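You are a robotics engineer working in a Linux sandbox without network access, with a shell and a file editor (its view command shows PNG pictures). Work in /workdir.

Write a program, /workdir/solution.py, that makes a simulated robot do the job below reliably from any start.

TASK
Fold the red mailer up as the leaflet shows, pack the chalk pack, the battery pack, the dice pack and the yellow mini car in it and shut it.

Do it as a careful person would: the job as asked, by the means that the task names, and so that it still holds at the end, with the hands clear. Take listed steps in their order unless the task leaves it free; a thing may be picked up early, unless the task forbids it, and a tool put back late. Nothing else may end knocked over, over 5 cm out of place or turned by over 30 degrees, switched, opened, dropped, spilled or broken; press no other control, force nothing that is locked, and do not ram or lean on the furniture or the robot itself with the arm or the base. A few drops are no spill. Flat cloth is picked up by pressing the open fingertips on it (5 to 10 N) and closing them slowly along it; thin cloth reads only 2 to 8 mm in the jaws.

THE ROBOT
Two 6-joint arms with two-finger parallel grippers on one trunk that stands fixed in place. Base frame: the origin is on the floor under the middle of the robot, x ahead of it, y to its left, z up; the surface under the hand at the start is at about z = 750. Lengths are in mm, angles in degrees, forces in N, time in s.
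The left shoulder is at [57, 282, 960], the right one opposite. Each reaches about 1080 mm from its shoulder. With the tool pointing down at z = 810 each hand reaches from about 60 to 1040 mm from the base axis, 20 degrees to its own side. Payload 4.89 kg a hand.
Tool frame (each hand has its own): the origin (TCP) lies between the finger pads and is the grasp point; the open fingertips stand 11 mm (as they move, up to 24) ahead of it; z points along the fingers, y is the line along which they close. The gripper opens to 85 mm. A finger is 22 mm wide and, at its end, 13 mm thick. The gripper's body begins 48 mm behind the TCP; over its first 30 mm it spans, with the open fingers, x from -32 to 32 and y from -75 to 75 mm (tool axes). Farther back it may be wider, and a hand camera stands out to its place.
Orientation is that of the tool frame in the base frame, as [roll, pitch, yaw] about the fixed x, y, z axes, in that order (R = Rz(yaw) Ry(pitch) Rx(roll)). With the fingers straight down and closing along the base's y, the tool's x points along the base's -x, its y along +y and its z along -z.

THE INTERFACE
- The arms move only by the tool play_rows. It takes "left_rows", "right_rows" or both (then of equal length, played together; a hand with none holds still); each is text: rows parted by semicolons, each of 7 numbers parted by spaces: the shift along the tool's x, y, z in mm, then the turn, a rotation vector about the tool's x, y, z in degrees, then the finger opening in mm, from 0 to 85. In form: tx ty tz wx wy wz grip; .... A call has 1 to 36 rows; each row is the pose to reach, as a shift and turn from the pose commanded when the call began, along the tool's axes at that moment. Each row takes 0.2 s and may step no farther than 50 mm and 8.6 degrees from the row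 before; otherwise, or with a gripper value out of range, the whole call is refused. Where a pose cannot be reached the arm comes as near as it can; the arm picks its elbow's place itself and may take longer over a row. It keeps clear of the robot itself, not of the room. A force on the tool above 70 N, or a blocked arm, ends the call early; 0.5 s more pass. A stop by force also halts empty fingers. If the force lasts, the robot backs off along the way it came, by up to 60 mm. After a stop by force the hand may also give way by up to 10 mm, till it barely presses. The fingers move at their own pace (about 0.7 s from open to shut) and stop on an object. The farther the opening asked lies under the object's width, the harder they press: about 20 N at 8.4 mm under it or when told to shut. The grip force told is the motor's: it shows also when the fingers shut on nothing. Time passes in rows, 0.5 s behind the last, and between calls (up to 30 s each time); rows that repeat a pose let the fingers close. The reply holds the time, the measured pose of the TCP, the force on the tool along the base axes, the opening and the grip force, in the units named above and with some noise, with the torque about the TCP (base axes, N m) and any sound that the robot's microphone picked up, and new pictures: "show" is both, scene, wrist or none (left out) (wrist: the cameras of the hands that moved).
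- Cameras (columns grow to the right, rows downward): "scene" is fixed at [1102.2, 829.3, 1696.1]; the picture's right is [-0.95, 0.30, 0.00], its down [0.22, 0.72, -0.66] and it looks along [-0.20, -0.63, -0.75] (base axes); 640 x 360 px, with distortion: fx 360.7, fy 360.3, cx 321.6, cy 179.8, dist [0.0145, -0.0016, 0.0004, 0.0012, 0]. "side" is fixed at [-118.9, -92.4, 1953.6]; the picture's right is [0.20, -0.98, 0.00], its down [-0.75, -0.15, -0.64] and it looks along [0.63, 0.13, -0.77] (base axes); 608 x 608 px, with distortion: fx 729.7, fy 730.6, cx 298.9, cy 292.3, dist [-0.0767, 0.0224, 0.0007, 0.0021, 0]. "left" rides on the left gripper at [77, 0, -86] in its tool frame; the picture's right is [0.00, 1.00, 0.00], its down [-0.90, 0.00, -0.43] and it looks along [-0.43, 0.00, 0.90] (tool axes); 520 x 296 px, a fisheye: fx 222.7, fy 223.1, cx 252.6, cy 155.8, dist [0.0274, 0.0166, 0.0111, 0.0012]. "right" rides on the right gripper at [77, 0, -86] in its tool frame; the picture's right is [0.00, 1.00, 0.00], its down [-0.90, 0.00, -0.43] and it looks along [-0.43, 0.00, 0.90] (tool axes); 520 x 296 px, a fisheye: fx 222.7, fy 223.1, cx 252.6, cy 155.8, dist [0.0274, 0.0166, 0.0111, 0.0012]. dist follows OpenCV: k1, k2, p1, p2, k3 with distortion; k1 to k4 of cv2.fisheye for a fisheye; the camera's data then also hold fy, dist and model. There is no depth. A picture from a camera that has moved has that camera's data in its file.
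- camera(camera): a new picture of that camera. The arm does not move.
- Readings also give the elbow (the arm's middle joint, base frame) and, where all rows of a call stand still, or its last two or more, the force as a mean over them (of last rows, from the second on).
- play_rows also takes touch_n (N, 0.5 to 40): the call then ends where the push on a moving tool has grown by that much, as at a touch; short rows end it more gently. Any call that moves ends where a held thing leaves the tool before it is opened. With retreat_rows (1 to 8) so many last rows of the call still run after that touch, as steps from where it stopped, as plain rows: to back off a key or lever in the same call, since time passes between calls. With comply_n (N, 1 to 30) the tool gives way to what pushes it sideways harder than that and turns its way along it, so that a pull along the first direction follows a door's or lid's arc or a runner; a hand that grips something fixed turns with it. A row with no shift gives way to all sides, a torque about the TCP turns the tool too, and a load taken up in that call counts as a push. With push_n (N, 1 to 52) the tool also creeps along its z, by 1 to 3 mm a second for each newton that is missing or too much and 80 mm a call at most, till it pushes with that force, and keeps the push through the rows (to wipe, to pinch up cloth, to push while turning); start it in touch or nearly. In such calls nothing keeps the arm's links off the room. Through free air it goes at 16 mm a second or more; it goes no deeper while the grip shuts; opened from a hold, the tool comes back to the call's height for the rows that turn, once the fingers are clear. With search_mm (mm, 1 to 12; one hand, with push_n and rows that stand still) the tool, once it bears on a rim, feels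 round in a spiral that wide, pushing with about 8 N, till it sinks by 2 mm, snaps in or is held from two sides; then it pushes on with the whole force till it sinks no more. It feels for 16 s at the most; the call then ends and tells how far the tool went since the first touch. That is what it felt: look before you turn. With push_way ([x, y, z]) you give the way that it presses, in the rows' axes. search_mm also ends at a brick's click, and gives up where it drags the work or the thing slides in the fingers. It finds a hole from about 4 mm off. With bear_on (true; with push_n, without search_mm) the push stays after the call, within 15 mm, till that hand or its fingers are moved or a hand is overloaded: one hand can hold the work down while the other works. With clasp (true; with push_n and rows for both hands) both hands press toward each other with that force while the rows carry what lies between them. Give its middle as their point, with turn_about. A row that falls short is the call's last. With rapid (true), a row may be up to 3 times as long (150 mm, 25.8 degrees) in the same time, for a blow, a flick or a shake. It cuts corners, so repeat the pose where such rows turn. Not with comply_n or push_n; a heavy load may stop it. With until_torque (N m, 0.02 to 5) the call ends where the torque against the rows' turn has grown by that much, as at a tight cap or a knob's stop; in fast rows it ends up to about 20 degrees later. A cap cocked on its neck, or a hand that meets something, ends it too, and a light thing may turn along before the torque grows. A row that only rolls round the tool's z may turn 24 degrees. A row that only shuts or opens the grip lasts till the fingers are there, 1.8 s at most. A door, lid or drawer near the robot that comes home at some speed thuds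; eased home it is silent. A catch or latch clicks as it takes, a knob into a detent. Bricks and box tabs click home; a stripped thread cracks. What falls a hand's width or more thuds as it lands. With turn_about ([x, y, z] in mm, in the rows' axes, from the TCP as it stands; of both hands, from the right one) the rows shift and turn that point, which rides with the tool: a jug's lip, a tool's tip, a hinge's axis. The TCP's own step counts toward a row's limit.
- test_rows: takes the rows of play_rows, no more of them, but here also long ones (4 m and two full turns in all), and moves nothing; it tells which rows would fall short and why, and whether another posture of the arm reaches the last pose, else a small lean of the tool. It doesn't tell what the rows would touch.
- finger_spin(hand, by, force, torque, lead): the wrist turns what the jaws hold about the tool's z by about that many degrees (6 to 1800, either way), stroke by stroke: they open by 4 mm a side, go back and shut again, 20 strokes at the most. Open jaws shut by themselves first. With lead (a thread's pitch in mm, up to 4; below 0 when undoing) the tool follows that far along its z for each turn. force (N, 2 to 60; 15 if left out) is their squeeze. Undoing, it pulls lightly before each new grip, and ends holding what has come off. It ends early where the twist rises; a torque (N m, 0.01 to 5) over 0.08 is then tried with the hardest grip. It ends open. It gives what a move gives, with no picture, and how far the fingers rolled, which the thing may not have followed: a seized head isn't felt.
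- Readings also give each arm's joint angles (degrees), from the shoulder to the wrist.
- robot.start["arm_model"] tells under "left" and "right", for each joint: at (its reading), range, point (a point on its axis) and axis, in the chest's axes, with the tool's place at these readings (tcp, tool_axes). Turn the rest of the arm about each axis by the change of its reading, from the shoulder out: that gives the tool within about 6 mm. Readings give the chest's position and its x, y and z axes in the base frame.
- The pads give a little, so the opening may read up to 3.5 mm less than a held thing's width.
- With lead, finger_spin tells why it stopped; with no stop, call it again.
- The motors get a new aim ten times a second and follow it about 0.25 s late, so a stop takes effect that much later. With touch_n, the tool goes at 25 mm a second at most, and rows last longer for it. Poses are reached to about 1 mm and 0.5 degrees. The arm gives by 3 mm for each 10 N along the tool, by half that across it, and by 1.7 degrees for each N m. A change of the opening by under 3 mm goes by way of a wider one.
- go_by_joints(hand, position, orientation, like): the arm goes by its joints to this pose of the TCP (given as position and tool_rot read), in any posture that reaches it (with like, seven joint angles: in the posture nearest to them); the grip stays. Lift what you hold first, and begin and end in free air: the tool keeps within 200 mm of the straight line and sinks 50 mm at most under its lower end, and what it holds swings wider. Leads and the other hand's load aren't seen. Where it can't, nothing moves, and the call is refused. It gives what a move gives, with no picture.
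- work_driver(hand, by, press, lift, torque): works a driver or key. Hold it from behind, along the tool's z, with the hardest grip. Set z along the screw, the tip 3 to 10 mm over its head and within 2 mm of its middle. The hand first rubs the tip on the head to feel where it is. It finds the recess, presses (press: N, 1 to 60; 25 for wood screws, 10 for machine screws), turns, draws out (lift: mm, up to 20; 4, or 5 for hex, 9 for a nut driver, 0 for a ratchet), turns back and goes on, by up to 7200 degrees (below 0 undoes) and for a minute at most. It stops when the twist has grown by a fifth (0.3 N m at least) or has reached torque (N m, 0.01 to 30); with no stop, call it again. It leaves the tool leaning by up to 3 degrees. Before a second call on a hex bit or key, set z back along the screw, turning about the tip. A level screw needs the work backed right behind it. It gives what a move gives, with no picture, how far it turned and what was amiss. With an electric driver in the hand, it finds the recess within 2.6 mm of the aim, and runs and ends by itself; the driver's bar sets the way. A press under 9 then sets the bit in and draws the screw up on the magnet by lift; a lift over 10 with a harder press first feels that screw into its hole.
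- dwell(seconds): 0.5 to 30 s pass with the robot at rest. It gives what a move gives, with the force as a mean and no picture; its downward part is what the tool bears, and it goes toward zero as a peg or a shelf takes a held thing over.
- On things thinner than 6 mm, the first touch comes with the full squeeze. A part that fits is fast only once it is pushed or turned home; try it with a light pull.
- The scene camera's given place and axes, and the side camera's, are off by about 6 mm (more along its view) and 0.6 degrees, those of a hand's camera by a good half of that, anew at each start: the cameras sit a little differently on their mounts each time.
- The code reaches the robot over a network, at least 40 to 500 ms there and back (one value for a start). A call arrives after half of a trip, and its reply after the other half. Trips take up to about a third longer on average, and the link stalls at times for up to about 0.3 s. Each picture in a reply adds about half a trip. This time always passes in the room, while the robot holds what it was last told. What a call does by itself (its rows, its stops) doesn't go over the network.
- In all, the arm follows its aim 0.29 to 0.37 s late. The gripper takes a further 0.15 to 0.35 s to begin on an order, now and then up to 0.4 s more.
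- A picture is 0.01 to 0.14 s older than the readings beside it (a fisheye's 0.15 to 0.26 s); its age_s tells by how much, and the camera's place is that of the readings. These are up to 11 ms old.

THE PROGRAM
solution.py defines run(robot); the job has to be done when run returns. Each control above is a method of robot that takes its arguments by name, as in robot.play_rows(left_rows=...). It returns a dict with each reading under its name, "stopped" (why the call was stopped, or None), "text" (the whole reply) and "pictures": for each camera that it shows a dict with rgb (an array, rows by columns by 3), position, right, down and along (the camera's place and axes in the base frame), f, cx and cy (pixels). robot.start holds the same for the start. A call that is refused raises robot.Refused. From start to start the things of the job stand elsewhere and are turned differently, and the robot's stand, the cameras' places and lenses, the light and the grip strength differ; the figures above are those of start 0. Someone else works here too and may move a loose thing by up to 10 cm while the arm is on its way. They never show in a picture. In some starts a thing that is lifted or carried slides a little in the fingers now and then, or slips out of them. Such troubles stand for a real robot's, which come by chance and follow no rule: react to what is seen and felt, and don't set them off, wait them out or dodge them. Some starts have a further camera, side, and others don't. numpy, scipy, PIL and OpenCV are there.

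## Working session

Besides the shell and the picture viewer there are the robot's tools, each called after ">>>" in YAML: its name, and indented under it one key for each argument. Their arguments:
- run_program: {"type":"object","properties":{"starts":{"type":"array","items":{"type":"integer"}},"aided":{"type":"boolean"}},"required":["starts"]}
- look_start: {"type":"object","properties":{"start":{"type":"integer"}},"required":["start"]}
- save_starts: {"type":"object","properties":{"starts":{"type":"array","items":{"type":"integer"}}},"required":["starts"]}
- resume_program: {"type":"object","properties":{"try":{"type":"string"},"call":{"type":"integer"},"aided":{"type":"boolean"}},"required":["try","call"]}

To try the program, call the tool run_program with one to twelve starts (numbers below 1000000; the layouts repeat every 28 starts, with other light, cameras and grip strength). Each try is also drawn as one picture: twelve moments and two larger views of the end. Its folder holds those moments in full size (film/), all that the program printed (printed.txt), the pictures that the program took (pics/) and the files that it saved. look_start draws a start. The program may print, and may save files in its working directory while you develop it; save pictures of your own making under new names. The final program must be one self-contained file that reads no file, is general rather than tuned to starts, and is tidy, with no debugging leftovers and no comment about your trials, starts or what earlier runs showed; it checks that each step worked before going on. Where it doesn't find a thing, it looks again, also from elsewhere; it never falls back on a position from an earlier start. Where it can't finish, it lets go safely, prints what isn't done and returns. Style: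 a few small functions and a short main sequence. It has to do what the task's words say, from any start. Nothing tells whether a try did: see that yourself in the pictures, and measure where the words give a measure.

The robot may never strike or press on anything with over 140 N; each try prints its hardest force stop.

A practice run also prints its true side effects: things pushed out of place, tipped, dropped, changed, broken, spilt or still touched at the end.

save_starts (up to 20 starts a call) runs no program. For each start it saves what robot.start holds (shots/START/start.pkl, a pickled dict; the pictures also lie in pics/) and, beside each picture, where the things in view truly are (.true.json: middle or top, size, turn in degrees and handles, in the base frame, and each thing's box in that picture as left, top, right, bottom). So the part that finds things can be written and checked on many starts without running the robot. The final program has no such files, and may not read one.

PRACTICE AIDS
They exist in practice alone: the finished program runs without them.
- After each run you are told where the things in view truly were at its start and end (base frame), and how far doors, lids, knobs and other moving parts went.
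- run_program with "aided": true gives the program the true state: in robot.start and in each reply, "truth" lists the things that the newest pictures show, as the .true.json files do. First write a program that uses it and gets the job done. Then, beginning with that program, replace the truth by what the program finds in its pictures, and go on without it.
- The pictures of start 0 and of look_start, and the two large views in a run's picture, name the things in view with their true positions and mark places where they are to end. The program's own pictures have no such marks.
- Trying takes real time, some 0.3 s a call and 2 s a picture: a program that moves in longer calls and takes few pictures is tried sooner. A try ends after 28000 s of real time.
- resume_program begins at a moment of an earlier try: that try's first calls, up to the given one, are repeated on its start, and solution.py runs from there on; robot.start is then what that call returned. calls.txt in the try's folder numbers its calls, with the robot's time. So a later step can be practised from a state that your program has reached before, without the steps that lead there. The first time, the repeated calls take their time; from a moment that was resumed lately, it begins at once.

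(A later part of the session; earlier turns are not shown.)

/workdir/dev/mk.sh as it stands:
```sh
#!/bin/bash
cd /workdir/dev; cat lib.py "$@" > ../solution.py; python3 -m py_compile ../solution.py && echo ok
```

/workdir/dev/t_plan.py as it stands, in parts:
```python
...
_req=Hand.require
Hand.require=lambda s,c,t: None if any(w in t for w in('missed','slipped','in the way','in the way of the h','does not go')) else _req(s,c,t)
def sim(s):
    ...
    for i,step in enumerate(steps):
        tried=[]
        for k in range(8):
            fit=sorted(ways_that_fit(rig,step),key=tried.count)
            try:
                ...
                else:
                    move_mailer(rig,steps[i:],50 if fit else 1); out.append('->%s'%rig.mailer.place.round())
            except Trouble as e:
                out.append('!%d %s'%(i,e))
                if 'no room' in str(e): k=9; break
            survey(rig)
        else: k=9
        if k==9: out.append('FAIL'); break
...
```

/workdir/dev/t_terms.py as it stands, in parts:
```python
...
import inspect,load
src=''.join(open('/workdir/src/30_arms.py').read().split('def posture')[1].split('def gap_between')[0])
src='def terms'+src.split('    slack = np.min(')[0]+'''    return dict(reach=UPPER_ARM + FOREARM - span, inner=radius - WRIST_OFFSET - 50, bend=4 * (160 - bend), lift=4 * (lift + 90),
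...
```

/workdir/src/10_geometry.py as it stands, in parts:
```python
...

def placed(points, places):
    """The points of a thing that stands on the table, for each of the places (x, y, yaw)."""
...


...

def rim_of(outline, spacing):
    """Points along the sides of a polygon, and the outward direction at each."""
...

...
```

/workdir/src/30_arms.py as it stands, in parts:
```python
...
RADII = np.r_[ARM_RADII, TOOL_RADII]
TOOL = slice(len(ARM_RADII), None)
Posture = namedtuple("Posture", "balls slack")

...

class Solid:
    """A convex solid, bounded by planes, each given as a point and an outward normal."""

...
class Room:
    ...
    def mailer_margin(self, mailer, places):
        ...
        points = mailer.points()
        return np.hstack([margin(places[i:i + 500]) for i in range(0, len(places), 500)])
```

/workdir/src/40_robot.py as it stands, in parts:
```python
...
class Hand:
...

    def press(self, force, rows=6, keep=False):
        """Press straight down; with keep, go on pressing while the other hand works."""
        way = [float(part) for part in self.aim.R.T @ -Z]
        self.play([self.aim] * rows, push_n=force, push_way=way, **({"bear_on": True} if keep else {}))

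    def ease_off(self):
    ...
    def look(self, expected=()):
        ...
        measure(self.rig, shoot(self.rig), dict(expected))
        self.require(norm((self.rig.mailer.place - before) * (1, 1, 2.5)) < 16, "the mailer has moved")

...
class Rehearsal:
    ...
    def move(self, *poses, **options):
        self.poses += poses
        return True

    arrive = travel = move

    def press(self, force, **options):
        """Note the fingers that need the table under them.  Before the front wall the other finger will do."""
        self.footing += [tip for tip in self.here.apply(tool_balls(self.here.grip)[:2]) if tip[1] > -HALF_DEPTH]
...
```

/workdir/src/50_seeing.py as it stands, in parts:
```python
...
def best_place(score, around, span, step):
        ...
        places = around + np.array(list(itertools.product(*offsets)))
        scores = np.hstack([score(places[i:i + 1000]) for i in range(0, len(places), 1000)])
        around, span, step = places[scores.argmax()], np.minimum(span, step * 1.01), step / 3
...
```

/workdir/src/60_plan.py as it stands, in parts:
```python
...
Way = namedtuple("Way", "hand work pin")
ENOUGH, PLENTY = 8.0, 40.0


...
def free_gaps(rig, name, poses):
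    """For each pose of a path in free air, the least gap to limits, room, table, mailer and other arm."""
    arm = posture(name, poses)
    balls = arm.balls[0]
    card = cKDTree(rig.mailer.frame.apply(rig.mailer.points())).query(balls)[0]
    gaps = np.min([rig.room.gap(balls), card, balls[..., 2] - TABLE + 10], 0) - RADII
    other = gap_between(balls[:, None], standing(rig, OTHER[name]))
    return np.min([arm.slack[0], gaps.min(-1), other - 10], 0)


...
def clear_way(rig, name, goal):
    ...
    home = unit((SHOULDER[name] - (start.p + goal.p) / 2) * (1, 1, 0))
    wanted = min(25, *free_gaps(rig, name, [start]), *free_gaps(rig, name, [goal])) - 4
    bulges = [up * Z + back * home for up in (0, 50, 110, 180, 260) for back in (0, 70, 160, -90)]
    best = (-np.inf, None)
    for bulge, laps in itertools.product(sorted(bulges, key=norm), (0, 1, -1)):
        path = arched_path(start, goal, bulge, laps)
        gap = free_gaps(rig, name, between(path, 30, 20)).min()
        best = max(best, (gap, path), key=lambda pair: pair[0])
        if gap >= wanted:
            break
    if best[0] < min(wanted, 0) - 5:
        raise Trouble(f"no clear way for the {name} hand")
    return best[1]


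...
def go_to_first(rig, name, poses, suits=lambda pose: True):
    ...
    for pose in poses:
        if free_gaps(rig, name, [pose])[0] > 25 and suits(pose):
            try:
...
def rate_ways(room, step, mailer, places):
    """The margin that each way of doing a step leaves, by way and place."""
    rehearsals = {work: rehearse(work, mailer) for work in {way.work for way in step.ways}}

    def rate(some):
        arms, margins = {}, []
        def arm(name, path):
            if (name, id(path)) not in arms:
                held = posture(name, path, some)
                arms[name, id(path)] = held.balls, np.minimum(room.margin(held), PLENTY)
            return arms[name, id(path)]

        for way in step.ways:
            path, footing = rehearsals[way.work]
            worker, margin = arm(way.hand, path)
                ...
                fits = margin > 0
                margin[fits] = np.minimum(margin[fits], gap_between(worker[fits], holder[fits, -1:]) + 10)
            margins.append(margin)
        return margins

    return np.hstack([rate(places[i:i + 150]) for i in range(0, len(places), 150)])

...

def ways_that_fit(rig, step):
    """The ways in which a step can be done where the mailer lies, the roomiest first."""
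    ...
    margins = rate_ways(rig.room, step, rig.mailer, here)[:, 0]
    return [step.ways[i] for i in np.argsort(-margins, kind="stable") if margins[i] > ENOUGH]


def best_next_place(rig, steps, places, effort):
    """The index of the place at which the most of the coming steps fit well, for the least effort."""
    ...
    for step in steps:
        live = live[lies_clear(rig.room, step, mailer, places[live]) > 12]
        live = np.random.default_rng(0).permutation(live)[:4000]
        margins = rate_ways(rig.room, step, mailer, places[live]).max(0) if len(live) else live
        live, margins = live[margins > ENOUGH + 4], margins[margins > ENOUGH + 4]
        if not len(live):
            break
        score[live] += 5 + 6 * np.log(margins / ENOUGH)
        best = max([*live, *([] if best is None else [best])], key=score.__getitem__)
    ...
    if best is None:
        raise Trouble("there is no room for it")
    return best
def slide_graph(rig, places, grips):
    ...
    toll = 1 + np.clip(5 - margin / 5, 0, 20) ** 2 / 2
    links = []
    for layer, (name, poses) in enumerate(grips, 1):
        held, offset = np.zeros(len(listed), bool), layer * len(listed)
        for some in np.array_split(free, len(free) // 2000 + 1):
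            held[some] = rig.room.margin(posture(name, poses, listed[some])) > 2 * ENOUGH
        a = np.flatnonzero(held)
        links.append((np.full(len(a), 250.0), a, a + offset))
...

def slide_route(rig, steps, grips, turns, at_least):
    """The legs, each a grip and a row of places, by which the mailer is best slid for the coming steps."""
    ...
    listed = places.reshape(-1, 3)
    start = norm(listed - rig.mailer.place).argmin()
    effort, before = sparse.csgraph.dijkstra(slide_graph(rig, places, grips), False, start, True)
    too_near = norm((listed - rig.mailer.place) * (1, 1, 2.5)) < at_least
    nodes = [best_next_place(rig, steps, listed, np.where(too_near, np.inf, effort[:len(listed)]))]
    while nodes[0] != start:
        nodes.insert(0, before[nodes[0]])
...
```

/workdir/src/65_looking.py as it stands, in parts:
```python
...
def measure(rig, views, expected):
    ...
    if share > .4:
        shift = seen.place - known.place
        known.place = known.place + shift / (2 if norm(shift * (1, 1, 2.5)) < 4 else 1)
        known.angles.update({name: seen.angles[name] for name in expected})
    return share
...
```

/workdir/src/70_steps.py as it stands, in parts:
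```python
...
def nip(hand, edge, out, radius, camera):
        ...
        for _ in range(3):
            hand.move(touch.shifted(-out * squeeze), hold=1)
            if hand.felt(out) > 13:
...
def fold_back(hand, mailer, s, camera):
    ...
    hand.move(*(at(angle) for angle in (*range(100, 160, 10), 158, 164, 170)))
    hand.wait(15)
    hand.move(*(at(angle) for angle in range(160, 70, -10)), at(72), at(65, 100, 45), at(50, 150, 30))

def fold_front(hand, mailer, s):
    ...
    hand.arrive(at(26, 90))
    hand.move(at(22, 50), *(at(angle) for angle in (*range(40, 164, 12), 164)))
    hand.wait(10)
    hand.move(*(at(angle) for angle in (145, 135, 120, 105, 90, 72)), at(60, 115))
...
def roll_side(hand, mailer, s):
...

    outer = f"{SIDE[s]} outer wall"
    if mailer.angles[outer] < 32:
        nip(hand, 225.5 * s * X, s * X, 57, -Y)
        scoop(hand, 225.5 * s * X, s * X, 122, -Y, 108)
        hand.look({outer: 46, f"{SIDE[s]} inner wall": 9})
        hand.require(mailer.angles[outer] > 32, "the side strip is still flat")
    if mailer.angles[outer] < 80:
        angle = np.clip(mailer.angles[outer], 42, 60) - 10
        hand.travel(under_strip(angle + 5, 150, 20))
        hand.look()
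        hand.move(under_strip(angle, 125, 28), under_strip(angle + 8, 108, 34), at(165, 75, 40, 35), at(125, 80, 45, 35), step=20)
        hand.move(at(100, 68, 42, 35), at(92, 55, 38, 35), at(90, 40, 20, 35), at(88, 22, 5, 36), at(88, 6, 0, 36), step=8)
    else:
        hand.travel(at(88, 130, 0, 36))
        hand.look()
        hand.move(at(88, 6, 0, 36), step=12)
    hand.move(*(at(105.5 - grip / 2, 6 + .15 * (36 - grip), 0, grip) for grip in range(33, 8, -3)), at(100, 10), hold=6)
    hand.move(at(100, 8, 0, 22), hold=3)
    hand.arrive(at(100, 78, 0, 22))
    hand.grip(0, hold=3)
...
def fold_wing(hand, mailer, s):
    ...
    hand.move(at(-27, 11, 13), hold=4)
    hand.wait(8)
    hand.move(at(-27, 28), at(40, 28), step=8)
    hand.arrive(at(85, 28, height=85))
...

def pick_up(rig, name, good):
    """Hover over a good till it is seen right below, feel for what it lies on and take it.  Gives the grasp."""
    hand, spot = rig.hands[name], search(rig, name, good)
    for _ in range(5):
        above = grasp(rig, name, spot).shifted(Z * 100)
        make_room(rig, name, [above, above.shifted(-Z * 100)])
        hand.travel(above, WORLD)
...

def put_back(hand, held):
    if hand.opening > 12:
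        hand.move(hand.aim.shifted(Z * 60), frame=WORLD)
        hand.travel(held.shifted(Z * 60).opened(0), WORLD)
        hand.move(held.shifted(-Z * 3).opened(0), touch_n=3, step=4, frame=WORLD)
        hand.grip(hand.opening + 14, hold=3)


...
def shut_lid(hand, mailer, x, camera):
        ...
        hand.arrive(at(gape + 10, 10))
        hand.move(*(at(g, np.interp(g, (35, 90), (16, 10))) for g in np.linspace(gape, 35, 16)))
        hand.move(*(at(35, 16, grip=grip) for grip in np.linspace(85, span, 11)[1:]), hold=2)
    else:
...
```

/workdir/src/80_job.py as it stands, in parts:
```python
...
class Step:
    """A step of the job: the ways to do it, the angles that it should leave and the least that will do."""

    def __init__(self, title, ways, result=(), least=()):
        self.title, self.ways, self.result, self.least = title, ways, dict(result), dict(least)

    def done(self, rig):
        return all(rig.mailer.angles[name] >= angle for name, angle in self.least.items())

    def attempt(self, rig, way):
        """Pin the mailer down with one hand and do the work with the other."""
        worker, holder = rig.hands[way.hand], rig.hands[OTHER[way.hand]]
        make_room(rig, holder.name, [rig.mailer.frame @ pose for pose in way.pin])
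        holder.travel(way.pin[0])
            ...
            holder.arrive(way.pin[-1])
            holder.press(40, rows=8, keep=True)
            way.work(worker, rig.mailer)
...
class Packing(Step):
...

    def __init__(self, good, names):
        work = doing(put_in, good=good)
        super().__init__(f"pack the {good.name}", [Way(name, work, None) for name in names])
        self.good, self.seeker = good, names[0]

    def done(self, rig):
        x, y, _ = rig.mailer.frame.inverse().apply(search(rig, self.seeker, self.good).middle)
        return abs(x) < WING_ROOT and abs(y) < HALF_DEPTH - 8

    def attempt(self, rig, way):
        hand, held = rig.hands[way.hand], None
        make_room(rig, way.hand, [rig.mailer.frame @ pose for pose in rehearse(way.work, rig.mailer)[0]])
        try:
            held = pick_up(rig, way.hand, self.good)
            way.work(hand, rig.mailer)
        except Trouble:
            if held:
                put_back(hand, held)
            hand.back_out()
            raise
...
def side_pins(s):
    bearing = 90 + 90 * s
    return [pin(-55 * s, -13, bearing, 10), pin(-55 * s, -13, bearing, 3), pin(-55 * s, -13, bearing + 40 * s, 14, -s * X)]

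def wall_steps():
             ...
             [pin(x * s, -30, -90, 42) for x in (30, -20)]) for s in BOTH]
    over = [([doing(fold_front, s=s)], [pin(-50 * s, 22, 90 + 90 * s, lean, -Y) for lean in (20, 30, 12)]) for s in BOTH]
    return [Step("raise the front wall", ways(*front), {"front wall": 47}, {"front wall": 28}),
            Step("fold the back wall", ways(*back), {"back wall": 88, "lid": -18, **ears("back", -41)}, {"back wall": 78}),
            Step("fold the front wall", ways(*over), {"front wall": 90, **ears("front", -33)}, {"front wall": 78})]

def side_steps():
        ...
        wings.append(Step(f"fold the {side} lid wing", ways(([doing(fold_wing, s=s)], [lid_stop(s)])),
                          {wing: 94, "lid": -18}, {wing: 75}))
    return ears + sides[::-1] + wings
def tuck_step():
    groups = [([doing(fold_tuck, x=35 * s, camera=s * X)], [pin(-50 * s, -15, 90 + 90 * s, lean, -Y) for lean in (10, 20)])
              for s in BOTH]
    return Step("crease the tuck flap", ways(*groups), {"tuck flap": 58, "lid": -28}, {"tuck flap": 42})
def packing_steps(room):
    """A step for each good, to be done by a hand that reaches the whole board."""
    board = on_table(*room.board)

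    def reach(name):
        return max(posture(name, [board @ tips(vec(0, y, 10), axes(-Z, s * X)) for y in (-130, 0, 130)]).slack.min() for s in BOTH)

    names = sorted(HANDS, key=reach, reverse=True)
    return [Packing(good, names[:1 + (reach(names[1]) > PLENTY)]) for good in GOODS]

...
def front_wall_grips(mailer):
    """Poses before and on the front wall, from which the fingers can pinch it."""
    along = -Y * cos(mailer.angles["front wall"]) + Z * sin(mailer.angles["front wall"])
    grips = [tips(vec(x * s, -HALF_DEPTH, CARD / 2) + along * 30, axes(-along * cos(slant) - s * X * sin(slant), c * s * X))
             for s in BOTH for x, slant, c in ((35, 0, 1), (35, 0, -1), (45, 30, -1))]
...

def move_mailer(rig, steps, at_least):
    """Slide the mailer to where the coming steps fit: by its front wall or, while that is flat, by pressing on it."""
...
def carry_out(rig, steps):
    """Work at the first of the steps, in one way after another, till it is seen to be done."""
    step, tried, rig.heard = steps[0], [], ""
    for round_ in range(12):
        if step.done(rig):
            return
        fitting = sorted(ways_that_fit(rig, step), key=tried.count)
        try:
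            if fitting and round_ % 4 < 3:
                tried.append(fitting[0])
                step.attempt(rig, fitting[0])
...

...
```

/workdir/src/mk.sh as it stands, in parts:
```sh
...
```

```bash
cd /workdir; cp -r src src_051; cat dev/ed.py; cat > /tmp/e1.py <<'E'
import sys; sys.path.insert(0,'/workdir/dev')
from ed import sub
# ---- arms
sub('30_arms.py','''TOOL = slice(len(ARM_RADII), None)
''','''TOOL, FOREARM_ON, LINKS = slice(len(ARM_RADII), None), slice(4, None), slice(4, 10)
''')
sub('30_arms.py','''class Solid:
''','''def gap_to_card(card, balls, places, part=LINKS):
    """The least gap, by place, between a part of an arm on its path and the points of the mailer in a tree."""
    local = (balls[..., part, :] - at_height(places[:, :2], TABLE)[:, None, None]) @ turn(Z, places[:, 2])[:, None]
    return (card.query(local, distance_upper_bound=110)[0] - RADII[part]).min((-1, -2))


class Solid:
''')
sub('30_arms.py','''        return np.hstack([margin(places[i:i + 500]) for i in range(0, len(places), 500)])''',
'''        return in_batches(margin, places, 500)''')
sub('10_geometry.py','''def rim_of(''','''def in_batches(function, items, size):
    """What a function gives for many items, worked out for a few at a time."""
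    return np.hstack([function(items[i:i + size]) for i in range(0, len(items), size)] or [[]])


def rim_of(''')
sub('50_seeing.py','''np.hstack([score(places[i:i + 1000]) for i in range(0, len(places), 1000)])''','''in_batches(score, places, 1000)''')
# ---- robot
sub('40_robot.py','''    def press(self, force, rows=6, keep=False):
        """Press straight down; with keep, go on pressing while the other hand works."""
        way = [float(part) for part in self.aim.R.T @ -Z]
        self.play([self.aim] * rows, push_n=force, push_way=way, **({"bear_on": True} if keep else {}))
''','''    def press(self, force, rows=6, aside=0.0, **options):
        way = [float(part) for part in self.aim.R.T @ -Z]
        self.play([self.aim.shifted(aside)] * rows, push_n=force, push_way=way, **options)

    def bear_down(self, force):
        """Press straight down, give way to any sideways strain, and go on pressing while the other hand works."""
        self.press(force, 8, bear_on=True)
        self.press(force, 4, self.reading("wrist_force") * (.15, .15, 0), bear_on=True)
''')
sub('40_robot.py','''    def press(self, force, **options):
        """Note''','''    def press(self, force, rows=6):
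        """Note''')
sub('40_robot.py','''        self.poses += poses
        return True
''','''        self.poses += poses
''')
# ---- plan
sub('60_plan.py','''    """For each pose of a path in free air, the least gap to limits, room, table, mailer and other arm."""
    arm = posture(name, poses)
    balls = arm.balls[0]
    card = cKDTree(rig.mailer.frame.apply(rig.mailer.points())).query(balls)[0]
    gaps = np.min([rig.room.gap(balls), card, balls[..., 2] - TABLE + 10], 0) - RADII
    other = gap_between(balls[:, None], standing(rig, OTHER[name]))
    return np.min([arm.slack[0], gaps.min(-1), other - 10], 0)
''','''    """The least gaps that an arm on a path leaves to its limits, the other arm, the room, the mailer and the table."""
    arm = posture(name, poses)
    balls = arm.balls[0]
    card = cKDTree(rig.mailer.frame.apply(rig.mailer.points())).query(balls)[0]
    gaps = np.array([rig.room.gap(balls), card, balls[..., 2] - TABLE + 10]) - RADII
    return np.r_[arm.slack.min(), gap_between(arm.balls, standing(rig, OTHER[name])) - 10, gaps.min((1, 2))]
''')
sub('60_plan.py','''    wanted = min(25, *free_gaps(rig, name, [start]), *free_gaps(rig, name, [goal])) - 4
    bulges = [up * Z + back * home for up in (0, 50, 110, 180, 260) for back in (0, 70, 160, -90)]
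    best = (-np.inf, None)
    for bulge, laps in itertools.product(sorted(bulges, key=norm), (0, 1, -1)):
        path = arched_path(start, goal, bulge, laps)
        gap = free_gaps(rig, name, between(path, 30, 20)).min()
        best = max(best, (gap, path), key=lambda pair: pair[0])
        if gap >= wanted:
            break
    if best[0] < min(wanted, 0) - 5:
        raise Trouble(f"no clear way for the {name} hand")
    return best[1]
''','''    wanted = np.minimum(free_gaps(rig, name, [start]), free_gaps(rig, name, [goal])).clip(max=25) - 4
    bulges = [up * Z + back * home for up in (0, 50, 110, 180, 260) for back in (0, 70, 160, -90)]
    passable = []
    for bulge, laps in itertools.product(sorted(bulges, key=norm), (0, 1, -1)):
        path = arched_path(start, goal, bulge, laps)
        gaps = free_gaps(rig, name, between(path, 30, 20))
        if (gaps >= wanted).all():
            return path
        if (gaps > wanted.clip(max=0) - 5).all():
            passable.append(((gaps - wanted).min(), path))
    if not passable:
        raise Trouble(f"no clear way for the {name} hand")
    return max(passable, key=lambda pair: pair[0])[1]
''')
sub('60_plan.py','''free_gaps(rig, name, [pose])[0] > 25''','''free_gaps(rig, name, [pose]).min() > 25''')
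sub('60_plan.py','''    rehearsals = {work: rehearse(work, mailer) for work in {way.work for way in step.ways}}
''','''    rehearsals = {work: rehearse(work, mailer) for work in {way.work for way in step.ways}}
    card = cKDTree(np.vstack([mailer.points(), mailer.bent(step.result).points()]))
''')
sub('60_plan.py','''                held = posture(name, path, some)
                arms[name, id(path)] = held.balls, np.minimum(room.margin(held), PLENTY)
''','''                held = posture(name, path, some)
                margin = np.minimum(room.margin(held), PLENTY)
                fits = margin > 0
                margin[fits] = np.minimum(margin[fits], gap_to_card(card, held.balls[fits], some[fits]))
                arms[name, id(path)] = held.balls, margin
''')
sub('60_plan.py','''                margin[fits] = np.minimum(margin[fits], gap_between(worker[fits], holder[fits, -1:]) + 10)
''','''                margin[fits] = np.minimum(margin[fits], gap_between(worker[fits], holder[fits, -1:]) + 10)
            if step.errands:
                margin = np.minimum(margin, gap_to_card(card, posture(way.hand, step.errands).balls, some, FOREARM_ON))
''')
sub('60_plan.py','''    return np.hstack([rate(places[i:i + 150]) for i in range(0, len(places), 150)])''','''    return in_batches(rate, places, 150)''')
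sub('60_plan.py','''    links = []
''','''    card, links = cKDTree(rig.mailer.points()), []
''')
sub('60_plan.py','''            held[some] = rig.room.margin(posture(name, poses, listed[some])) > 2 * ENOUGH
''','''            arm = posture(name, poses, listed[some])
            fits = rig.room.margin(arm) > 2 * ENOUGH
            held[some[fits]] = gap_to_card(card, arm.balls[fits], listed[some[fits]]) > 2 * ENOUGH
''')
sub('60_plan.py','''def slide_route(rig, steps, grips, turns, at_least):''','''def slide_route(rig, steps, grips, turns, shunned):''')
sub('60_plan.py','''    too_near = norm((listed - rig.mailer.place) * (1, 1, 2.5)) < at_least
    nodes = [best_next_place(rig, steps, listed, np.where(too_near, np.inf, effort[:len(listed)]))]
''','''    effort = effort[:len(listed)] + 900 * np.any([apart(listed, place) < 100 for place in shunned], 0)
    effort[start] = np.inf
    nodes = [best_next_place(rig, steps, listed, effort)]
''')
sub('60_plan.py','''    start = norm(listed - rig.mailer.place).argmin()''','''    start = apart(listed, rig.mailer.place).argmin()''')
sub('10_geometry.py','''def placed(''','''def apart(a, b):
    """How far two places (x, y, yaw) lie apart, with a degree counted as what it moves the mailer's rim."""
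    x, y, yaw = (a - b).T
    return np.sqrt(x ** 2 + y ** 2 + (2.5 * wrap(yaw)) ** 2)


def placed(''')
sub('40_robot.py','''norm((self.rig.mailer.place - before) * (1, 1, 2.5)) < 16''','''apart(self.rig.mailer.place, before) < 16''')
sub('65_looking.py','''        shift = seen.place - known.place
        known.place = known.place + shift / (2 if norm(shift * (1, 1, 2.5)) < 4 else 1)
''','''        known.place = (known.place + seen.place) / 2 if apart(known.place, seen.place) < 4 else seen.place
''')
# ---- steps
sub('70_steps.py','''hand.move(touch.shifted(-out * squeeze), hold=1)''','''hand.move(touch.shifted(-out * squeeze), step=1.6, hold=1)''')
sub('70_steps.py','''    hand.wait(15)
''','''    hand.wait(20)
''')
sub('70_steps.py','''(*range(40, 164, 12), 164)))
    hand.wait(10)''','''(*range(40, 164, 12), 164)))
    hand.wait(20)''')
sub('70_steps.py','''    hand.wait(8)
    hand.move(at(-27, 28)''','''    hand.wait(14)
    hand.move(at(-27, 28)''')
sub('70_steps.py','''    outer = f"{SIDE[s]} outer wall"
    if mailer.angles[outer] < 32:
        nip(hand, 225.5 * s * X, s * X, 57, -Y)
        scoop(hand, 225.5 * s * X, s * X, 122, -Y, 108)
        hand.look({outer: 46, f"{SIDE[s]} inner wall": 9})
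        hand.require(mailer.angles[outer] > 32, "the side strip is still flat")
    if mailer.angles[outer] < 80:
        angle = np.clip(mailer.angles[outer], 42, 60) - 10
        hand.travel(under_strip(angle + 5, 150, 20))
        hand.look()
        hand.move(under_strip(angle, 125, 28), under_strip(angle + 8, 108, 34), at(165, 75, 40, 35), at(125, 80, 45, 35), step=20)
        hand.move(at(100, 68, 42, 35), at(92, 55, 38, 35), at(90, 40, 20, 35), at(88, 22, 5, 36), at(88, 6, 0, 36), step=8)
    else:
        hand.travel(at(88, 130, 0, 36))
        hand.look()
        hand.move(at(88, 6, 0, 36), step=12)
    hand.move(*(at(105.5 - grip / 2, 6 + .15 * (36 - grip), 0, grip) for grip in range(33, 8, -3)), at(100, 10), hold=6)
    hand.move(at(100, 8, 0, 22), hold=3)
''','''    outer, top, inner = (f"{SIDE[s]} {part}" for part in ("outer wall", "wall top", "inner wall"))
    if mailer.angles[outer] < 32:
        nip(hand, 225.5 * s * X, s * X, 57, -Y)
        scoop(hand, 225.5 * s * X, s * X, 122, -Y, 108)
        hand.look({outer: 46, inner: 9})
        hand.require(mailer.angles[outer] > 32, "the side strip is still flat")
    if mailer.angles[top] + mailer.angles[inner] < 50:
        angle = np.clip(mailer.angles[outer], 42, 60) - 10
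        hand.travel(under_strip(angle + 5, 150, 20))
        hand.look()
        hand.move(under_strip(angle, 125, 28), under_strip(angle + 8, 108, 34), at(165, 75, 40, 35), at(125, 80, 45, 35), step=20)
        hand.move(at(100, 68, 42, 35), at(92, 55, 38, 35), step=8)
    else:
        behind_curl = at(95 + WALL * cos(mailer.angles[outer]), min(55, 8 + WALL * sin(mailer.angles[outer])), 42, 50)
        hand.travel(behind_curl.backed(60))
        hand.look()
        hand.move(behind_curl, at(92, 55, 38, 35), step=8)
    hand.move(at(90, 40, 20, 35), at(88, 22, 5, 36), at(88, 6, 0, 36), step=8)
    hand.move(*(at(105.5 - grip / 2, 6 + .15 * (36 - grip), 0, grip) for grip in range(33, 8, -3)), at(100, 10), hold=6)
    hand.press(14)
    hand.wait(4)
    hand.move(at(100, 8, 0, 22), hold=3)
''')
sub('70_steps.py','''def pick_up(rig, name, good):
    """Hover over a good till it is seen right below, feel for what it lies on and take it.  Gives the grasp."""
''','''def pick_up(rig, name, good, onward):
    """Hover over a good till it is seen right below, feel for what it lies on and take it.  Gives the grasp."""
''')
sub('70_steps.py','''[above, above.shifted(-Z * 100)])''','''[above.shifted(-Z * 100), *between([above, *onward], 80, 40)])''')
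sub('70_steps.py','''def put_back(hand, held):
    if hand.opening > 12:
        hand.move(hand.aim.shifted(Z * 60), frame=WORLD)
        hand.travel(held.shifted(Z * 60).opened(0), WORLD)
        hand.move(held.shifted(-Z * 3).opened(0), touch_n=3, step=4, frame=WORLD)
        hand.grip(hand.opening + 14, hold=3)
''','''def put_back(rig, name, held):
    """Set a good down where it was taken or, if the hand cannot get there, on whatever is below."""
    hand, above = rig.hands[name], held.shifted(Z * 60).opened(0)
    with contextlib.suppress(Trouble):
        make_room(rig, name, between([hand.aim, hand.aim.shifted(Z * 100), above], 80, 40))
        hand.move(hand.aim.shifted(Z * 60), frame=WORLD)
        hand.travel(above, WORLD)
    hand.move(hand.aim.shifted(Z * (held.p[2] - BOARD[2] - 5 - hand.aim.p[2])), touch_n=3, step=4, frame=WORLD)
    hand.grip(hand.opening + 14, hold=3)
''')
sub('70_steps.py','''        hand.move(*(at(g, np.interp(g, (35, 90), (16, 10))) for g in np.linspace(gape, 35, 16)))
''','''        lowering = (at(g, np.interp(g, (35, 90), (16, 10))) for g in np.linspace(gape, 35, 16))
        hand.require(not hand.move(*lowering, touch_n=22), "something is in the way of the lid")
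''')
# ---- job
sub('80_job.py','''    """A step of the job: the ways to do it, the angles that it should leave and the least that will do."""

    def __init__(self, title, ways, result=(), least=()):
        self.title, self.ways, self.result, self.least = title, ways, dict(result), dict(least)

    def done(self, rig):
        return all(rig.mailer.angles[name] >= angle for name, angle in self.least.items())
''','''    """A step of the job: the ways to do it, the angles that it should leave and the least that will do.

    The spare is by how much the angles may fall short of that after several tries.
    """

    def __init__(self, title, ways, result=(), least=(), spare=0):
        self.title, self.ways, self.result, self.least, self.spare = title, ways, dict(result), dict(least), spare
        self.errands = []

    def done(self, rig, tries):
        return all(rig.mailer.angles[name] >= angle - self.spare * (tries > 2) for name, angle in self.least.items())
''')
sub('80_job.py','''holder.press(40, rows=8, keep=True)''','''holder.bear_down(40)''')
sub('80_job.py','''    def done(self, rig):
        locked = rig.heard.count("click") >= 2 and super().done(rig)
''','''    def done(self, rig, tries):
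        locked = (rig.heard.count("click") >= 2 or tries > 3) and super().done(rig, tries)
''')
sub('80_job.py','''    def __init__(self, good, names):
        work = doing(put_in, good=good)
        super().__init__(f"pack the {good.name}", [Way(name, work, None) for name in names])
        self.good, self.seeker = good, names[0]

    def done(self, rig):
        x, y, _ = rig.mailer.frame.inverse().apply(search(rig, self.seeker, self.good).middle)
        return abs(x) < WING_ROOT and abs(y) < HALF_DEPTH - 8
''','''    def __init__(self, good, names, over_board):
        work = doing(put_in, good=good)
        super().__init__(f"pack the {good.name}", [Way(name, work, None) for name in names])
        self.good, self.seeker, self.errands = good, names[0], over_board

    def done(self, rig, tries):
        spot = search(rig, self.seeker, self.good)
        self.errands = [grasp(rig, self.seeker, spot).shifted(Z * height) for height in (0, 50, 100)]
        x, y, _ = rig.mailer.frame.inverse().apply(spot.middle)
        return abs(x) < WING_ROOT and abs(y) < HALF_DEPTH - 8
''')
sub('80_job.py','''        make_room(rig, way.hand, [rig.mailer.frame @ pose for pose in rehearse(way.work, rig.mailer)[0]])
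        try:
            held = pick_up(rig, way.hand, self.good)
            way.work(hand, rig.mailer)
        except Trouble:
            if held:
                put_back(hand, held)
''','''        onward = [rig.mailer.frame @ pose for pose in rehearse(way.work, rig.mailer)[0]]
        try:
            held = pick_up(rig, way.hand, self.good, onward)
            way.work(hand, rig.mailer)
        except Trouble:
            if held and hand.aim.grip == 0 and hand.opening > 12:
                put_back(rig, way.hand, held)
''')
sub('80_job.py','''    return [pin(-55 * s, -13, bearing, 10), pin(-55 * s, -13, bearing, 3), pin(-55 * s, -13, bearing + 40 * s, 14, -s * X)]''',
'''    return [pin(-55 * s, -10, bearing, 10), pin(-55 * s, -10, bearing, 3), pin(-55 * s, 0, bearing + 40 * s, 14, -s * X)]''')
sub('80_job.py','''[pin(-50 * s, 22, 90 + 90 * s, lean, -Y) for lean in (20, 30, 12)]) for s in BOTH]''','''[pin(-50 * s, 20, 90 + aside * s, lean, -Y) for aside, lean in ((102, 20), (110, 12))])
            for s in BOTH]''')
sub('80_job.py','''{"back wall": 88, "lid": -18, **ears("back", -41)}, {"back wall": 78}),''','''{"back wall": 88, "lid": -18, **ears("back", -41)}, {"back wall": 85}, 8),''')
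sub('80_job.py','''{"front wall": 90, **ears("front", -33)}, {"front wall": 78})]''','''{"front wall": 90, **ears("front", -33)}, {"front wall": 86}, 8)]''')
sub('80_job.py','''{wing: 94, "lid": -18}, {wing: 75}))''','''{wing: 94, "lid": -18}, {wing: 89}, 6))''')
sub('80_job.py','''    groups = [([doing(fold_tuck, x=35 * s, camera=s * X)], [pin(-50 * s, -15, 90 + 90 * s, lean, -Y) for lean in (10, 20)])
              for s in BOTH]''','''    groups = [([doing(fold_tuck, x=45 * s, camera=s * X)], [pin(-x * s, -15, 90 + 90 * s, lean, -Y) for x, lean in ((36, 11), (43, 4))])
              for s in BOTH]''')
sub('80_job.py','''    board = on_table(*room.board)

    def reach(name):
        return max(posture(name, [board @ tips(vec(0, y, 10), axes(-Z, s * X)) for y in (-130, 0, 130)]).slack.min() for s in BOTH)

    names = sorted(HANDS, key=reach, reverse=True)
    return [Packing(good, names[:1 + (reach(names[1]) > PLENTY)]) for good in GOODS]''','''    def over_board(s):
        return [on_table(*room.board) @ tips(vec(0, y, 10), axes(-Z, s * X), 55) for y in (-120, 0, 120)]

    def reach(name):
        return max(posture(name, over_board(s)).slack.min() for s in BOTH)

    names = sorted(HANDS, key=reach, reverse=True)
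    return [Packing(good, names[:1 + (reach(names[1]) > PLENTY)], over_board(1) + over_board(-1)) for good in GOODS]''')
sub('80_job.py','''    along = -Y * cos(mailer.angles["front wall"]) + Z * sin(mailer.angles["front wall"])
''','''    angle = mailer.angles["front wall"] if mailer.angles["front wall"] < 76 else 91
    along = -Y * cos(angle) + Z * sin(angle)
''')
sub('80_job.py','''def move_mailer(rig, steps, at_least):''','''def move_mailer(rig, steps, shunned):''')
sub('80_job.py','''slide_route(rig, steps, grips, turns, at_least)''','''slide_route(rig, steps, grips, turns, shunned)''')
sub('80_job.py','''    step, tried, rig.heard = steps[0], [], ""
    for round_ in range(12):
        if step.done(rig):
            return
        fitting = sorted(ways_that_fit(rig, step), key=tried.count)
        try:
            if fitting and round_ % 4 < 3:
                tried.append(fitting[0])
                step.attempt(rig, fitting[0])
            else:
                move_mailer(rig, steps, 50 if fitting else 1)
        except Trouble as trouble:
            print(f"{step.title}: {trouble}")
        survey(rig, step.result if tried else ())
    if not step.done(rig):
        raise Trouble("it has failed too often")''','''    step, tried, places, rig.heard = steps[0], [], [], ""
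    for round_ in range(12):
        if step.done(rig, len(tried)):
            return
        fitting = sorted(ways_that_fit(rig, step), key=tried.count)
        try:
            if fitting and round_ % 4 < 3:
                tried.append(fitting[0])
                places.append(rig.mailer.place)
                step.attempt(rig, fitting[0])
            else:
                move_mailer(rig, steps, places)
        except (Trouble, rig.robot.Refused) as trouble:
            print(f"{step.title}: {trouble}")
        survey(rig, step.result if tried else ())
    if not step.done(rig, len(tried)):
        raise Trouble("it has failed too often")''')
E
python3 /tmp/e1.py; sed -i 's/move_mailer(rig,steps\[i:\],50 if fit else 1)/move_mailer(rig,steps[i:],[rig.mailer.place] if fit else [])/' dev/t_plan.py; sed -i "s/'does not go')/'does not go','way of the lid')/" dev/t_plan.py; cd dev; export OMP_NUM_THREADS=1; python3 t_pins.py | tail -17; (python3 t_plan.py 0 1 3 8 & python3 t_plan.py 7 23 13 19; wait)
```

```text
def sub(f,a,b):
    f='/workdir/src/'+f; s=open(f).read(); assert s.count(a)==1,(f,a,s.count(a)); open(f,'w').write(s.replace(a,b))
2 2 [-55.  18.  29.] [-20.  -7.  98.] 13 body:left lid wing d72 | 13 body:left lid wing d72 | 5 body:left lid wing d72
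2 4 [58. 18. 29.] [33. -7. 94.] 12 body:right lid wing d72 | 12 body:right lid wing d72 | 5 body:right lid wing d72
2 6 [55. 18. 29.] [20. -7. 98.] 13 body:right lid wing d72 | 13 body:right lid wing d72 | 5 body:right lid wing d72
3 0 [-59. -10.  29.] [-17.   0.  98.] 1 body:front wall d60 | 3 body:front wall d60 | -2 body:left lid wing d72
3 2 [-56. -10.  28.] [ -5.   0. 100.] 5 body:front wall d57 | 7 body:left lid wing d72 | -2 body:lid d72
3 4 [-59.  -4.  29.] [-19. -16.  97.] -8 body:front wall d67 | -7 body:front wall d67 | -8 body:front wall d67
5 0 [ 59. -10.  29.] [17.  0. 98.] 3 body:front wall d60 | 3 body:front wall d60 | -2 body:right lid wing d72
5 2 [ 56. -10.  28.] [  5.   0. 100.] 7 body:right lid wing d72 | 7 body:right lid wing d72 | -2 body:lid d72
5 4 [59. -4. 29.] [ 19. -16.  97.] -7 body:front wall d67 | -7 body:front wall d67 | -7 body:front wall d67
7 0 [-18.  -4.  29.] [ 0. 41. 91.] -4 body:tuck flap d237 | -4 body:tuck flap d237
8 0 [18. -4. 29.] [ 0. 41. 91.] -4 body:tuck flap d237 | -4 body:tuck flap d237
9 0 [-41. -15.  29.] [-19.   0.  98.] -7 body:left wall top d67 | -7 body:left wall top d67
9 2 [-45. -15.  28.] [ -7.   0. 100.] 2 body:left wall top d60 | 2 body:left wall top d60
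9 4 [ 41. -15.  29.] [19.  0. 98.] -7 body:right wall top d67 | -7 body:right wall top d67
9 6 [ 45. -15.  28.] [  7.   0. 100.] 2 body:right wall top d60 | 2 body:right wall top d60
10 0 [130.  -5.  63.] [74.  0. 67.] -2 body:right outer wall d2 | -2 body:right outer wall d2
10 4 [-130.   -5.   63.] [-74.  -0.  67.] -2 body:left outer wall d2 | -2 body:left outer wall d2
0 [ 789.  228. -135.] edge 100 0l40 ->[ 749.  208. -145.] 1r36 2l32 ->[829. 128. -95.] 3r24 4l40 5l40 6r33 ->[ 789.  168. -115.] 7r34 ->[689.  88. -65.] 8l18 9l22 10l36 11l36 12l36 13l36 14l34 cpu 42 sim 896 mem 142
7 [ 758.  291. -118.] edge 123 0l40 ->[698. 211. -58.] 1l38 2l29 ->[ 758.  291. -108.] 3r18 4l19 5l15 ->[ 718.  291. -138.] 6r40 7r34 ->[618. 151. -98.] 8l34 9l22 ->[698. 211. -68.] 10l40 11l40 12l40 13l40 14l40 cpu 53 sim 931 mem 149
1 [ 664.  185. -135.] edge 89 0l40 1r35 2l34 3r24 ->[ 544.   45. -115.] 4l40 5l22 6r37 7r34 8l34 9r22 10r26 11r26 12r26 13r26 14l40 cpu 16 sim 809 mem 146
3 [756.  66. -38.] edge 235 0r32 + ->[796.  66. -18.] 1l40 2r34 ->[ 756.  226. -108.] 3r21 4l34 5l14 6r26 7r24 ->[656. 106. -68.] 8l34 9l22 10r40 11r40 12r40 13r40 14l38 cpu 29 sim 876 mem 148
23 [ 760.  352. -149.] edge 137 0l18 + + ->[760.  72. -39.] 1l40 2r34 ->[ 700.   32. -119.] 3r31 4l35 5l37 6r33 ->[ 720.   12. -149.] 7r34 ->[700.  32. -59.] 8l34 9l22 10l24 11l24 12l24 13l24 14r19 cpu 39 sim 936 mem 149
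8 [ 667.  158. -141.] edge 108 0l40 1r40 2l34 3r26 ->[ 687.  158. -121.] 4l40 5l40 6r40 7r34 ->[667.  98. -71.] 8l34 9l22 10r40 11r40 12r40 13r40 14l40 cpu 24 sim 814 mem 148
13 [ 818.  261. -141.] edge 145 0l40 ->[698. 161. -61.] 1l17 2l23 ->[ 858.  321. -111.] 3r40 ->[798. 161. -91.] 4l40 5l36 6r33 ->[ 798.  161. -131.] 7r34 !8 there is no room for it FAIL cpu 43 sim 613 mem 151
19 [ 685.   70. -166.] edge 172 0l40 1r10 ->[ 665.  150. -126.] 2r34 3r40 4l40 5l40 6r40 7r34 ->[ 605.   70. -106.] 8l34 9r22 10r40 11r40 12r40 13r40 14r40 cpu 31 sim 825 mem 151
```

```bash
cd /workdir/dev; export OMP_NUM_THREADS=1; cat > t_best.py <<'E'
from t_plan import *
def terms(room,step,m,way,pl):
    pl=pl[None]; path,foot=rehearse(way.work,m); card=cKDTree(np.vstack([m.points(),m.bent(step.result).points()]))
    w=posture(way.hand,path,pl); s='W slack %.0f room %.0f card %.0f foot %.0f'%(w.slack.min(),room.gap(w.balls,RADII).min(),gap_to_card(card,w.balls,pl)[0],room.support(placed(foot,pl)).min())
    if way.pin:
        h=posture(OTHER[way.hand],way.pin,pl); s+=' | H slack %.0f room %.0f card %.0f | gap %.0f'%(h.slack.min(),room.gap(h.balls,RADII).min(),gap_to_card(card,h.balls,pl)[0],gap_between(w.balls,h.balls[:,-1:])[0]+10)
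    return s+' | clear %.0f'%lies_clear(room,step,m,pl)[0]
def best(s,i,n=8,turns=np.arange(-180,180,10),span=400):
    room,m=true_room(s); steps=[*wall_steps(),*side_steps(),tuck_step(),*packing_steps(room),shut_step()]
    for st in steps[:i]: m=m.bent(st.result)
    st=steps[i]; o=np.arange(-span,span+1,20); P=np.stack(np.meshgrid(o,o,turns,indexing='ij'),-1).reshape(-1,3)+m.place
    P=P[room.support(at_height(P[:,:2],TABLE))>40]; c=lies_clear(room,st,m,P); P=P[c>-5]; c=c[c>-5]
    R=rate_ways(room,st,m,P); g=np.minimum(R.max(0),c); seen=[]
    print('start',s,st.title,len(P),'places; >12:',(g>12).sum())
    for k in np.argsort(-g):
        if all(apart(P[k],q)>70 for q in seen):
            seen.append(P[k]); w=R[:,k].argmax(); print(' ',np.r_[P[k][:2],wrap(P[k][2])].round(),'%.0f'%g[k],'way',w,st.ways[w].hand,terms(room,st,m,st.ways[w],P[k]))
            if len(seen)>=n: break
if __name__=='__main__':
    for a in sys.argv[1:]: best(*map(int,a.split(':')))
E
python3 t_best.py 13:8 & (python3 t_plan.py 4 5 6 9 10 15 16 17 18 20 21 > /tmp/p1.txt; cat /tmp/p1.txt); wait
```

```text
start 13 fold the left lid wing 13336 places; >12: 2
  [738.  21. -61.] 12 way 0 left W slack 68 room 88 card inf foot 234 | H slack 12 room 45 card inf | gap 34 | clear 16
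  [698.  81. -61.] 12 way 0 left W slack 68 room 88 card inf foot 189 | H slack 12 room 43 card inf | gap 34 | clear 14
  [758.  81.  19.] 12 way 0 left W slack 73 room 55 card inf foot 232 | H slack 17 room 74 card 17 | gap 12 | clear 14
  [778. -59. -61.] 10 way 0 left W slack 68 room 88 card inf foot 207 | H slack 16 room 37 card 64 | gap 34 | clear 10
  [838. -39.   9.] 10 way 0 left W slack 112 room 43 card inf foot 263 | H slack 10 room 76 card 17 | gap 12 | clear 15
  [798.  21.   9.] 9 way 0 left W slack 100 room 43 card inf foot 277 | H slack 9 room 76 card 22 | gap 18 | clear 13
  [698. 161.  29.] 8 way 0 left W slack 38 room 68 card inf foot 132 | H slack 19 room 68 card 13 | gap 8 | clear 13
  [ 818. -139.  -61.] 7 way 0 left W slack 69 room 88 card inf foot 179 | H slack 11 room 13 card 62 | gap 34 | clear 7
4 [ 695.  305. -160.] edge 126 0l40 1r26 ->[ 755.  305. -100.] 2l16 3r14 4l13 5l13 ->[ 795.  225. -160.] 6r22 7r34 ->[675.  85. -70.] 8l34 9l22 10l35 11l35 12l35 13l35 14r11 cpu 35 sim 880 mem 144
5 [ 695.  159. -129.] edge 126 0l40 1r15 2l34 ->[ 755.  219. -109.] 3r26 4l30 5l25 6r40 7r28 ->[655.  99. -69.] 8l34 9l22 10r40 11r40 12r40 13r40 14l40 cpu 19 sim 828 mem 145
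6 [ 764.   57. -167.] edge 149 0l40 ->[ 784.  117. -147.] 1r40 2l34 3r40 ->[ 624.   -3. -127.] 4l40 5l40 6r35 7r34 ->[664. -23.   3.] 8l29 9l17 10r40 11r40 12r40 13r40 14l40 cpu 30 sim 876 mem 149
9 [ 736.  168. -152.] edge 153 0l40 1r40 2l13 3r13 ->[ 636.  168. -132.] 4l40 5l40 6r40 7r34 ->[636.  68. -72.] 8l34 9l22 10l40 11l40 12l40 13l40 14l40 cpu 22 sim 850 mem 150
10 [ 785.  123. -152.] edge 121 0l40 1r23 2l34 3r40 ->[ 665.   43. -122.] 4l40 5l38 6r26 7r34 ->[685.  23.   8.] 8l25 9l22 10r40 11r40 12r40 13r40 14l40 cpu 18 sim 855 mem 151
15 [ 757.  290. -166.] edge 138 0l40 ->[ 677.  250. -136.] 1r33 2l34 3r15 ->[ 617.  210. -136.] 4l40 5l40 6r40 7r34 ->[597. 150. -96.] 8l34 9l22 10r40 11r40 12r40 13r40 14r40 cpu 32 sim 857 mem 152
16 [ 670.  102. -140.] edge 101 0l40 1r40 2l34 ->[ 770.  162. -110.] 3r17 4l17 5l21 6r40 7r30 ->[670.  62. -70.] 8l34 9l22 10r40 11r40 12r40 13r40 14l40 cpu 25 sim 823 mem 152
17 [ 673.  151. -114.] edge 173 0r40 ->[ 613.  231. -134.] 1r40 2l28 3r32 4l40 5l40 6r40 7r34 ->[ 593.  131. -104.] 8l34 9l22 10r40 11r40 12r40 13r40 14r40 cpu 24 sim 834 mem 152
18 [ 703.  134. -102.] edge 202 0r40 ->[643. 174. -62.] 1l39 2l34 ->[ 723.  254. -112.] 3r32 4l40 5l39 6r26 7r24 ->[623. 134. -72.] 8l34 9l22 10l40 11l40 12l40 13l40 14l40 cpu 32 sim 882 mem 156
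20 [ 729.  109. -137.] edge 91 0l40 1r40 2l34 3r40 ->[ 769.   89. -107.] 4l37 5l23 6r31 7r34 ->[629. -51. -97.] 8l34 9r22 10r40 11r40 12r38 13r40 14r40 cpu 25 sim 830 mem 159
21 [ 688.  191. -161.] edge 198 0l40 1r12 ->[ 668.  311. -121.] 2l34 3r32 4l40 5l40 6r26 7r34 ->[588. 131. -61.] 8l34 9l22 10r40 11r40 12r40 13r40 14r40 cpu 24 sim 827 mem 159
```

```bash
cd /workdir; cat > /tmp/e2.py <<'E'
import sys; sys.path.insert(0,'/workdir/dev')
from ed import sub
sub('60_plan.py','''ENOUGH, PLENTY = 8.0, 40.0
''','''PLENTY = 40.0


class NoRoom(Trouble):
    """There is no place for the mailer at which a step leaves the margin that was asked for."""
''')
sub('60_plan.py','''def ways_that_fit(rig, step):''','''def ways_that_fit(rig, step, enough):''')
sub('60_plan.py','''margins[i] > ENOUGH]''','''margins[i] > enough]''')
sub('60_plan.py','''def best_next_place(rig, steps, places, effort):''','''def best_next_place(rig, steps, places, effort, enough):''')
sub('60_plan.py','''places[live]) > 12]''','''places[live]) > enough]''')
sub('60_plan.py','''        margins = rate_ways(rig.room, step, mailer, places[live]).max(0) if len(live) else live
        live, margins = live[margins > ENOUGH + 4], margins[margins > ENOUGH + 4]
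''','''        margins = rate_ways(rig.room, step, mailer, places[live]).max(0)
        live, margins = live[margins > enough], margins[margins > enough]
''')
sub('60_plan.py','''np.log(margins / ENOUGH)''','''np.log(1.5 * margins / enough)''')
sub('60_plan.py','''raise Trouble("there is no room for it")''','''raise NoRoom("there is no room for it")''')
sub('60_plan.py','''rig.room.margin(arm) > 2 * ENOUGH''','''rig.room.margin(arm) > 16''')
sub('60_plan.py','''listed[some[fits]]) > 2 * ENOUGH''','''listed[some[fits]]) > 16''')
sub('60_plan.py','''def slide_route(rig, steps, grips, turns, shunned):''','''def slide_route(rig, steps, grips, turns, shunned, enough):''')
sub('60_plan.py','''listed, effort)]''','''listed, effort, enough + 4)]''')
sub('80_job.py','''def move_mailer(rig, steps, shunned):''','''def move_mailer(rig, steps, shunned, enough):''')
sub('80_job.py','''turns, shunned)''','''turns, shunned, enough)''')
sub('80_job.py','''    step, tried, places, rig.heard = steps[0], [], [], ""
''','''    step, tried, places, enough, rig.heard = steps[0], [], [], 8, ""
''')
sub('80_job.py','''ways_that_fit(rig, step), key''','''ways_that_fit(rig, step, enough), key''')
sub('80_job.py','''                move_mailer(rig, steps, places)
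''','''                move_mailer(rig, steps, places, enough)
        except NoRoom:
            enough = max(0, enough - 4)
''')
sub('dev.py','''def move_mailer(rig, steps, at_least):''','''def move_mailer(rig, steps, *a):''')
sub('dev.py','''_move(rig, steps, at_least)''','''_move(rig, steps, *a)''')
s=open('/workdir/dev/t_plan.py').read()
s=s.replace("tried=[]\n","tried=[]; en=8\n").replace("ways_that_fit(rig,step)","ways_that_fit(rig,step,en)").replace("if fit else [])","if fit else [],en)").replace("if 'no room' in str(e): k=9; break","if 'no room' in str(e):\n                    en-=4\n                    if en<0: k=9; break")
open('/workdir/dev/t_plan.py','w').write(s)
E
python3 /tmp/e2.py; cd dev; export OMP_NUM_THREADS=1; (python3 t_plan.py 13 22 24 25 26 27 & python3 t_plan.py 2 11 12 14; wait); cd ../src; ./mk.sh dev.py
```

```text
13 [ 818.  261. -141.] edge 145 0l40 ->[698. 161. -61.] 1l17 2l23 ->[ 858.  321. -111.] 3r40 ->[798. 161. -91.] 4l40 5l36 6r33 ->[ 798.  161. -131.] 7r34 !8 there is no room for it ->[698. 161.  29.] 8l8 9l22 10r34 11l28 12l26 13l25 ->[818. 281.  29.] 14l40 cpu 58 sim 1007 mem 142
22 [ 708.   74. -133.] edge 194 0r40 ->[ 628.  154. -133.] 1r40 2l34 3r31 4l40 5l40 6r40 7r34 ->[608.  54. -93.] 8l34 9l22 10r40 11r40 12r40 13r40 14r40 cpu 21 sim 828 mem 143
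24 [ 736.  209. -154.] edge 120 0l40 1r40 ->[ 736.  229. -114.] 2l34 3r30 4l22 5l21 6r26 7r34 ->[656.  89. -64.] 8l34 9l22 10l40 11l40 12l40 13l40 14l40 cpu 19 sim 847 mem 148
25 [ 799.  218. -150.] edge 111 0l40 1r13 2l11 3r40 ->[ 679.  118. -120.] 4l40 5l36 6r40 7r34 ->[679.  58.  10.] 8l25 9l22 10r40 11r40 12r40 13r40 14l40 cpu 20 sim 858 mem 148
26 [ 743.  236. -121.] edge 105 0l40 ->[ 703.  216. -141.] 1r29 2l34 3r20 ->[ 643.  176. -131.] 4l40 5l40 6r40 7r34 ->[683.  96.  19.] 8l16 9l22 10r40 11r40 12r40 13r40 14l40 cpu 28 sim 877 mem 151
27 [ 769.  239. -146.] edge 173 0l40 1r11 2l16 ->[ 749.  279. -106.] 3r28 4l37 5l15 6r15 ->[ 609.  159. -106.] 7r31 8l30 9l22 10r18 11r18 12r18 13r18 14r40 cpu 19 sim 838 mem 151
ok 1920
Traceback (most recent call last):
  File "/workdir/dev/t_plan.py", line 48, in <module>
    for s in [int(a) for a in sys.argv[1:]]: sim(s)
                                             ~~~^^^
  File "/workdir/dev/t_plan.py", line 37, in sim
    move_mailer(rig,steps[i:],[rig.mailer.place] if fit else [],en); out.append('->%s'%rig.mailer.place.round())
    ~~~~~~~~~~~^^^^^^^^^^^^^^^^^^^^^^^^^^^^^^^^^^^^^^^^^^^^^^^^^^^^
  File "<string>", line 1798, in move_mailer
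  File "<string>", line 1180, in slide_route
  File "<string>", line 1134, in best_next_place
    return umr_maximum(a, axis, None, out, keepdims, initial, where)
ValueError: zero-size array to reduction operation maximum which has no identity
```

```bash
cd /workdir; cat > /tmp/e3.py <<'E'
import sys; sys.path.insert(0,'/workdir/dev')
from ed import sub
sub('60_plan.py','''rate_ways(rig.room, step, mailer, places[live]).max(0)
''','''np.atleast_2d(rate_ways(rig.room, step, mailer, places[live])).max(0)
''')
E
python3 /tmp/e3.py; cd src; ./mk.sh dev.py
cd ../dev; export OMP_NUM_THREADS=1; (nohup python3 t_plan.py 2 11 12 14 > /tmp/pB.txt 2>&1 &)
```

```text
ok 1920
```

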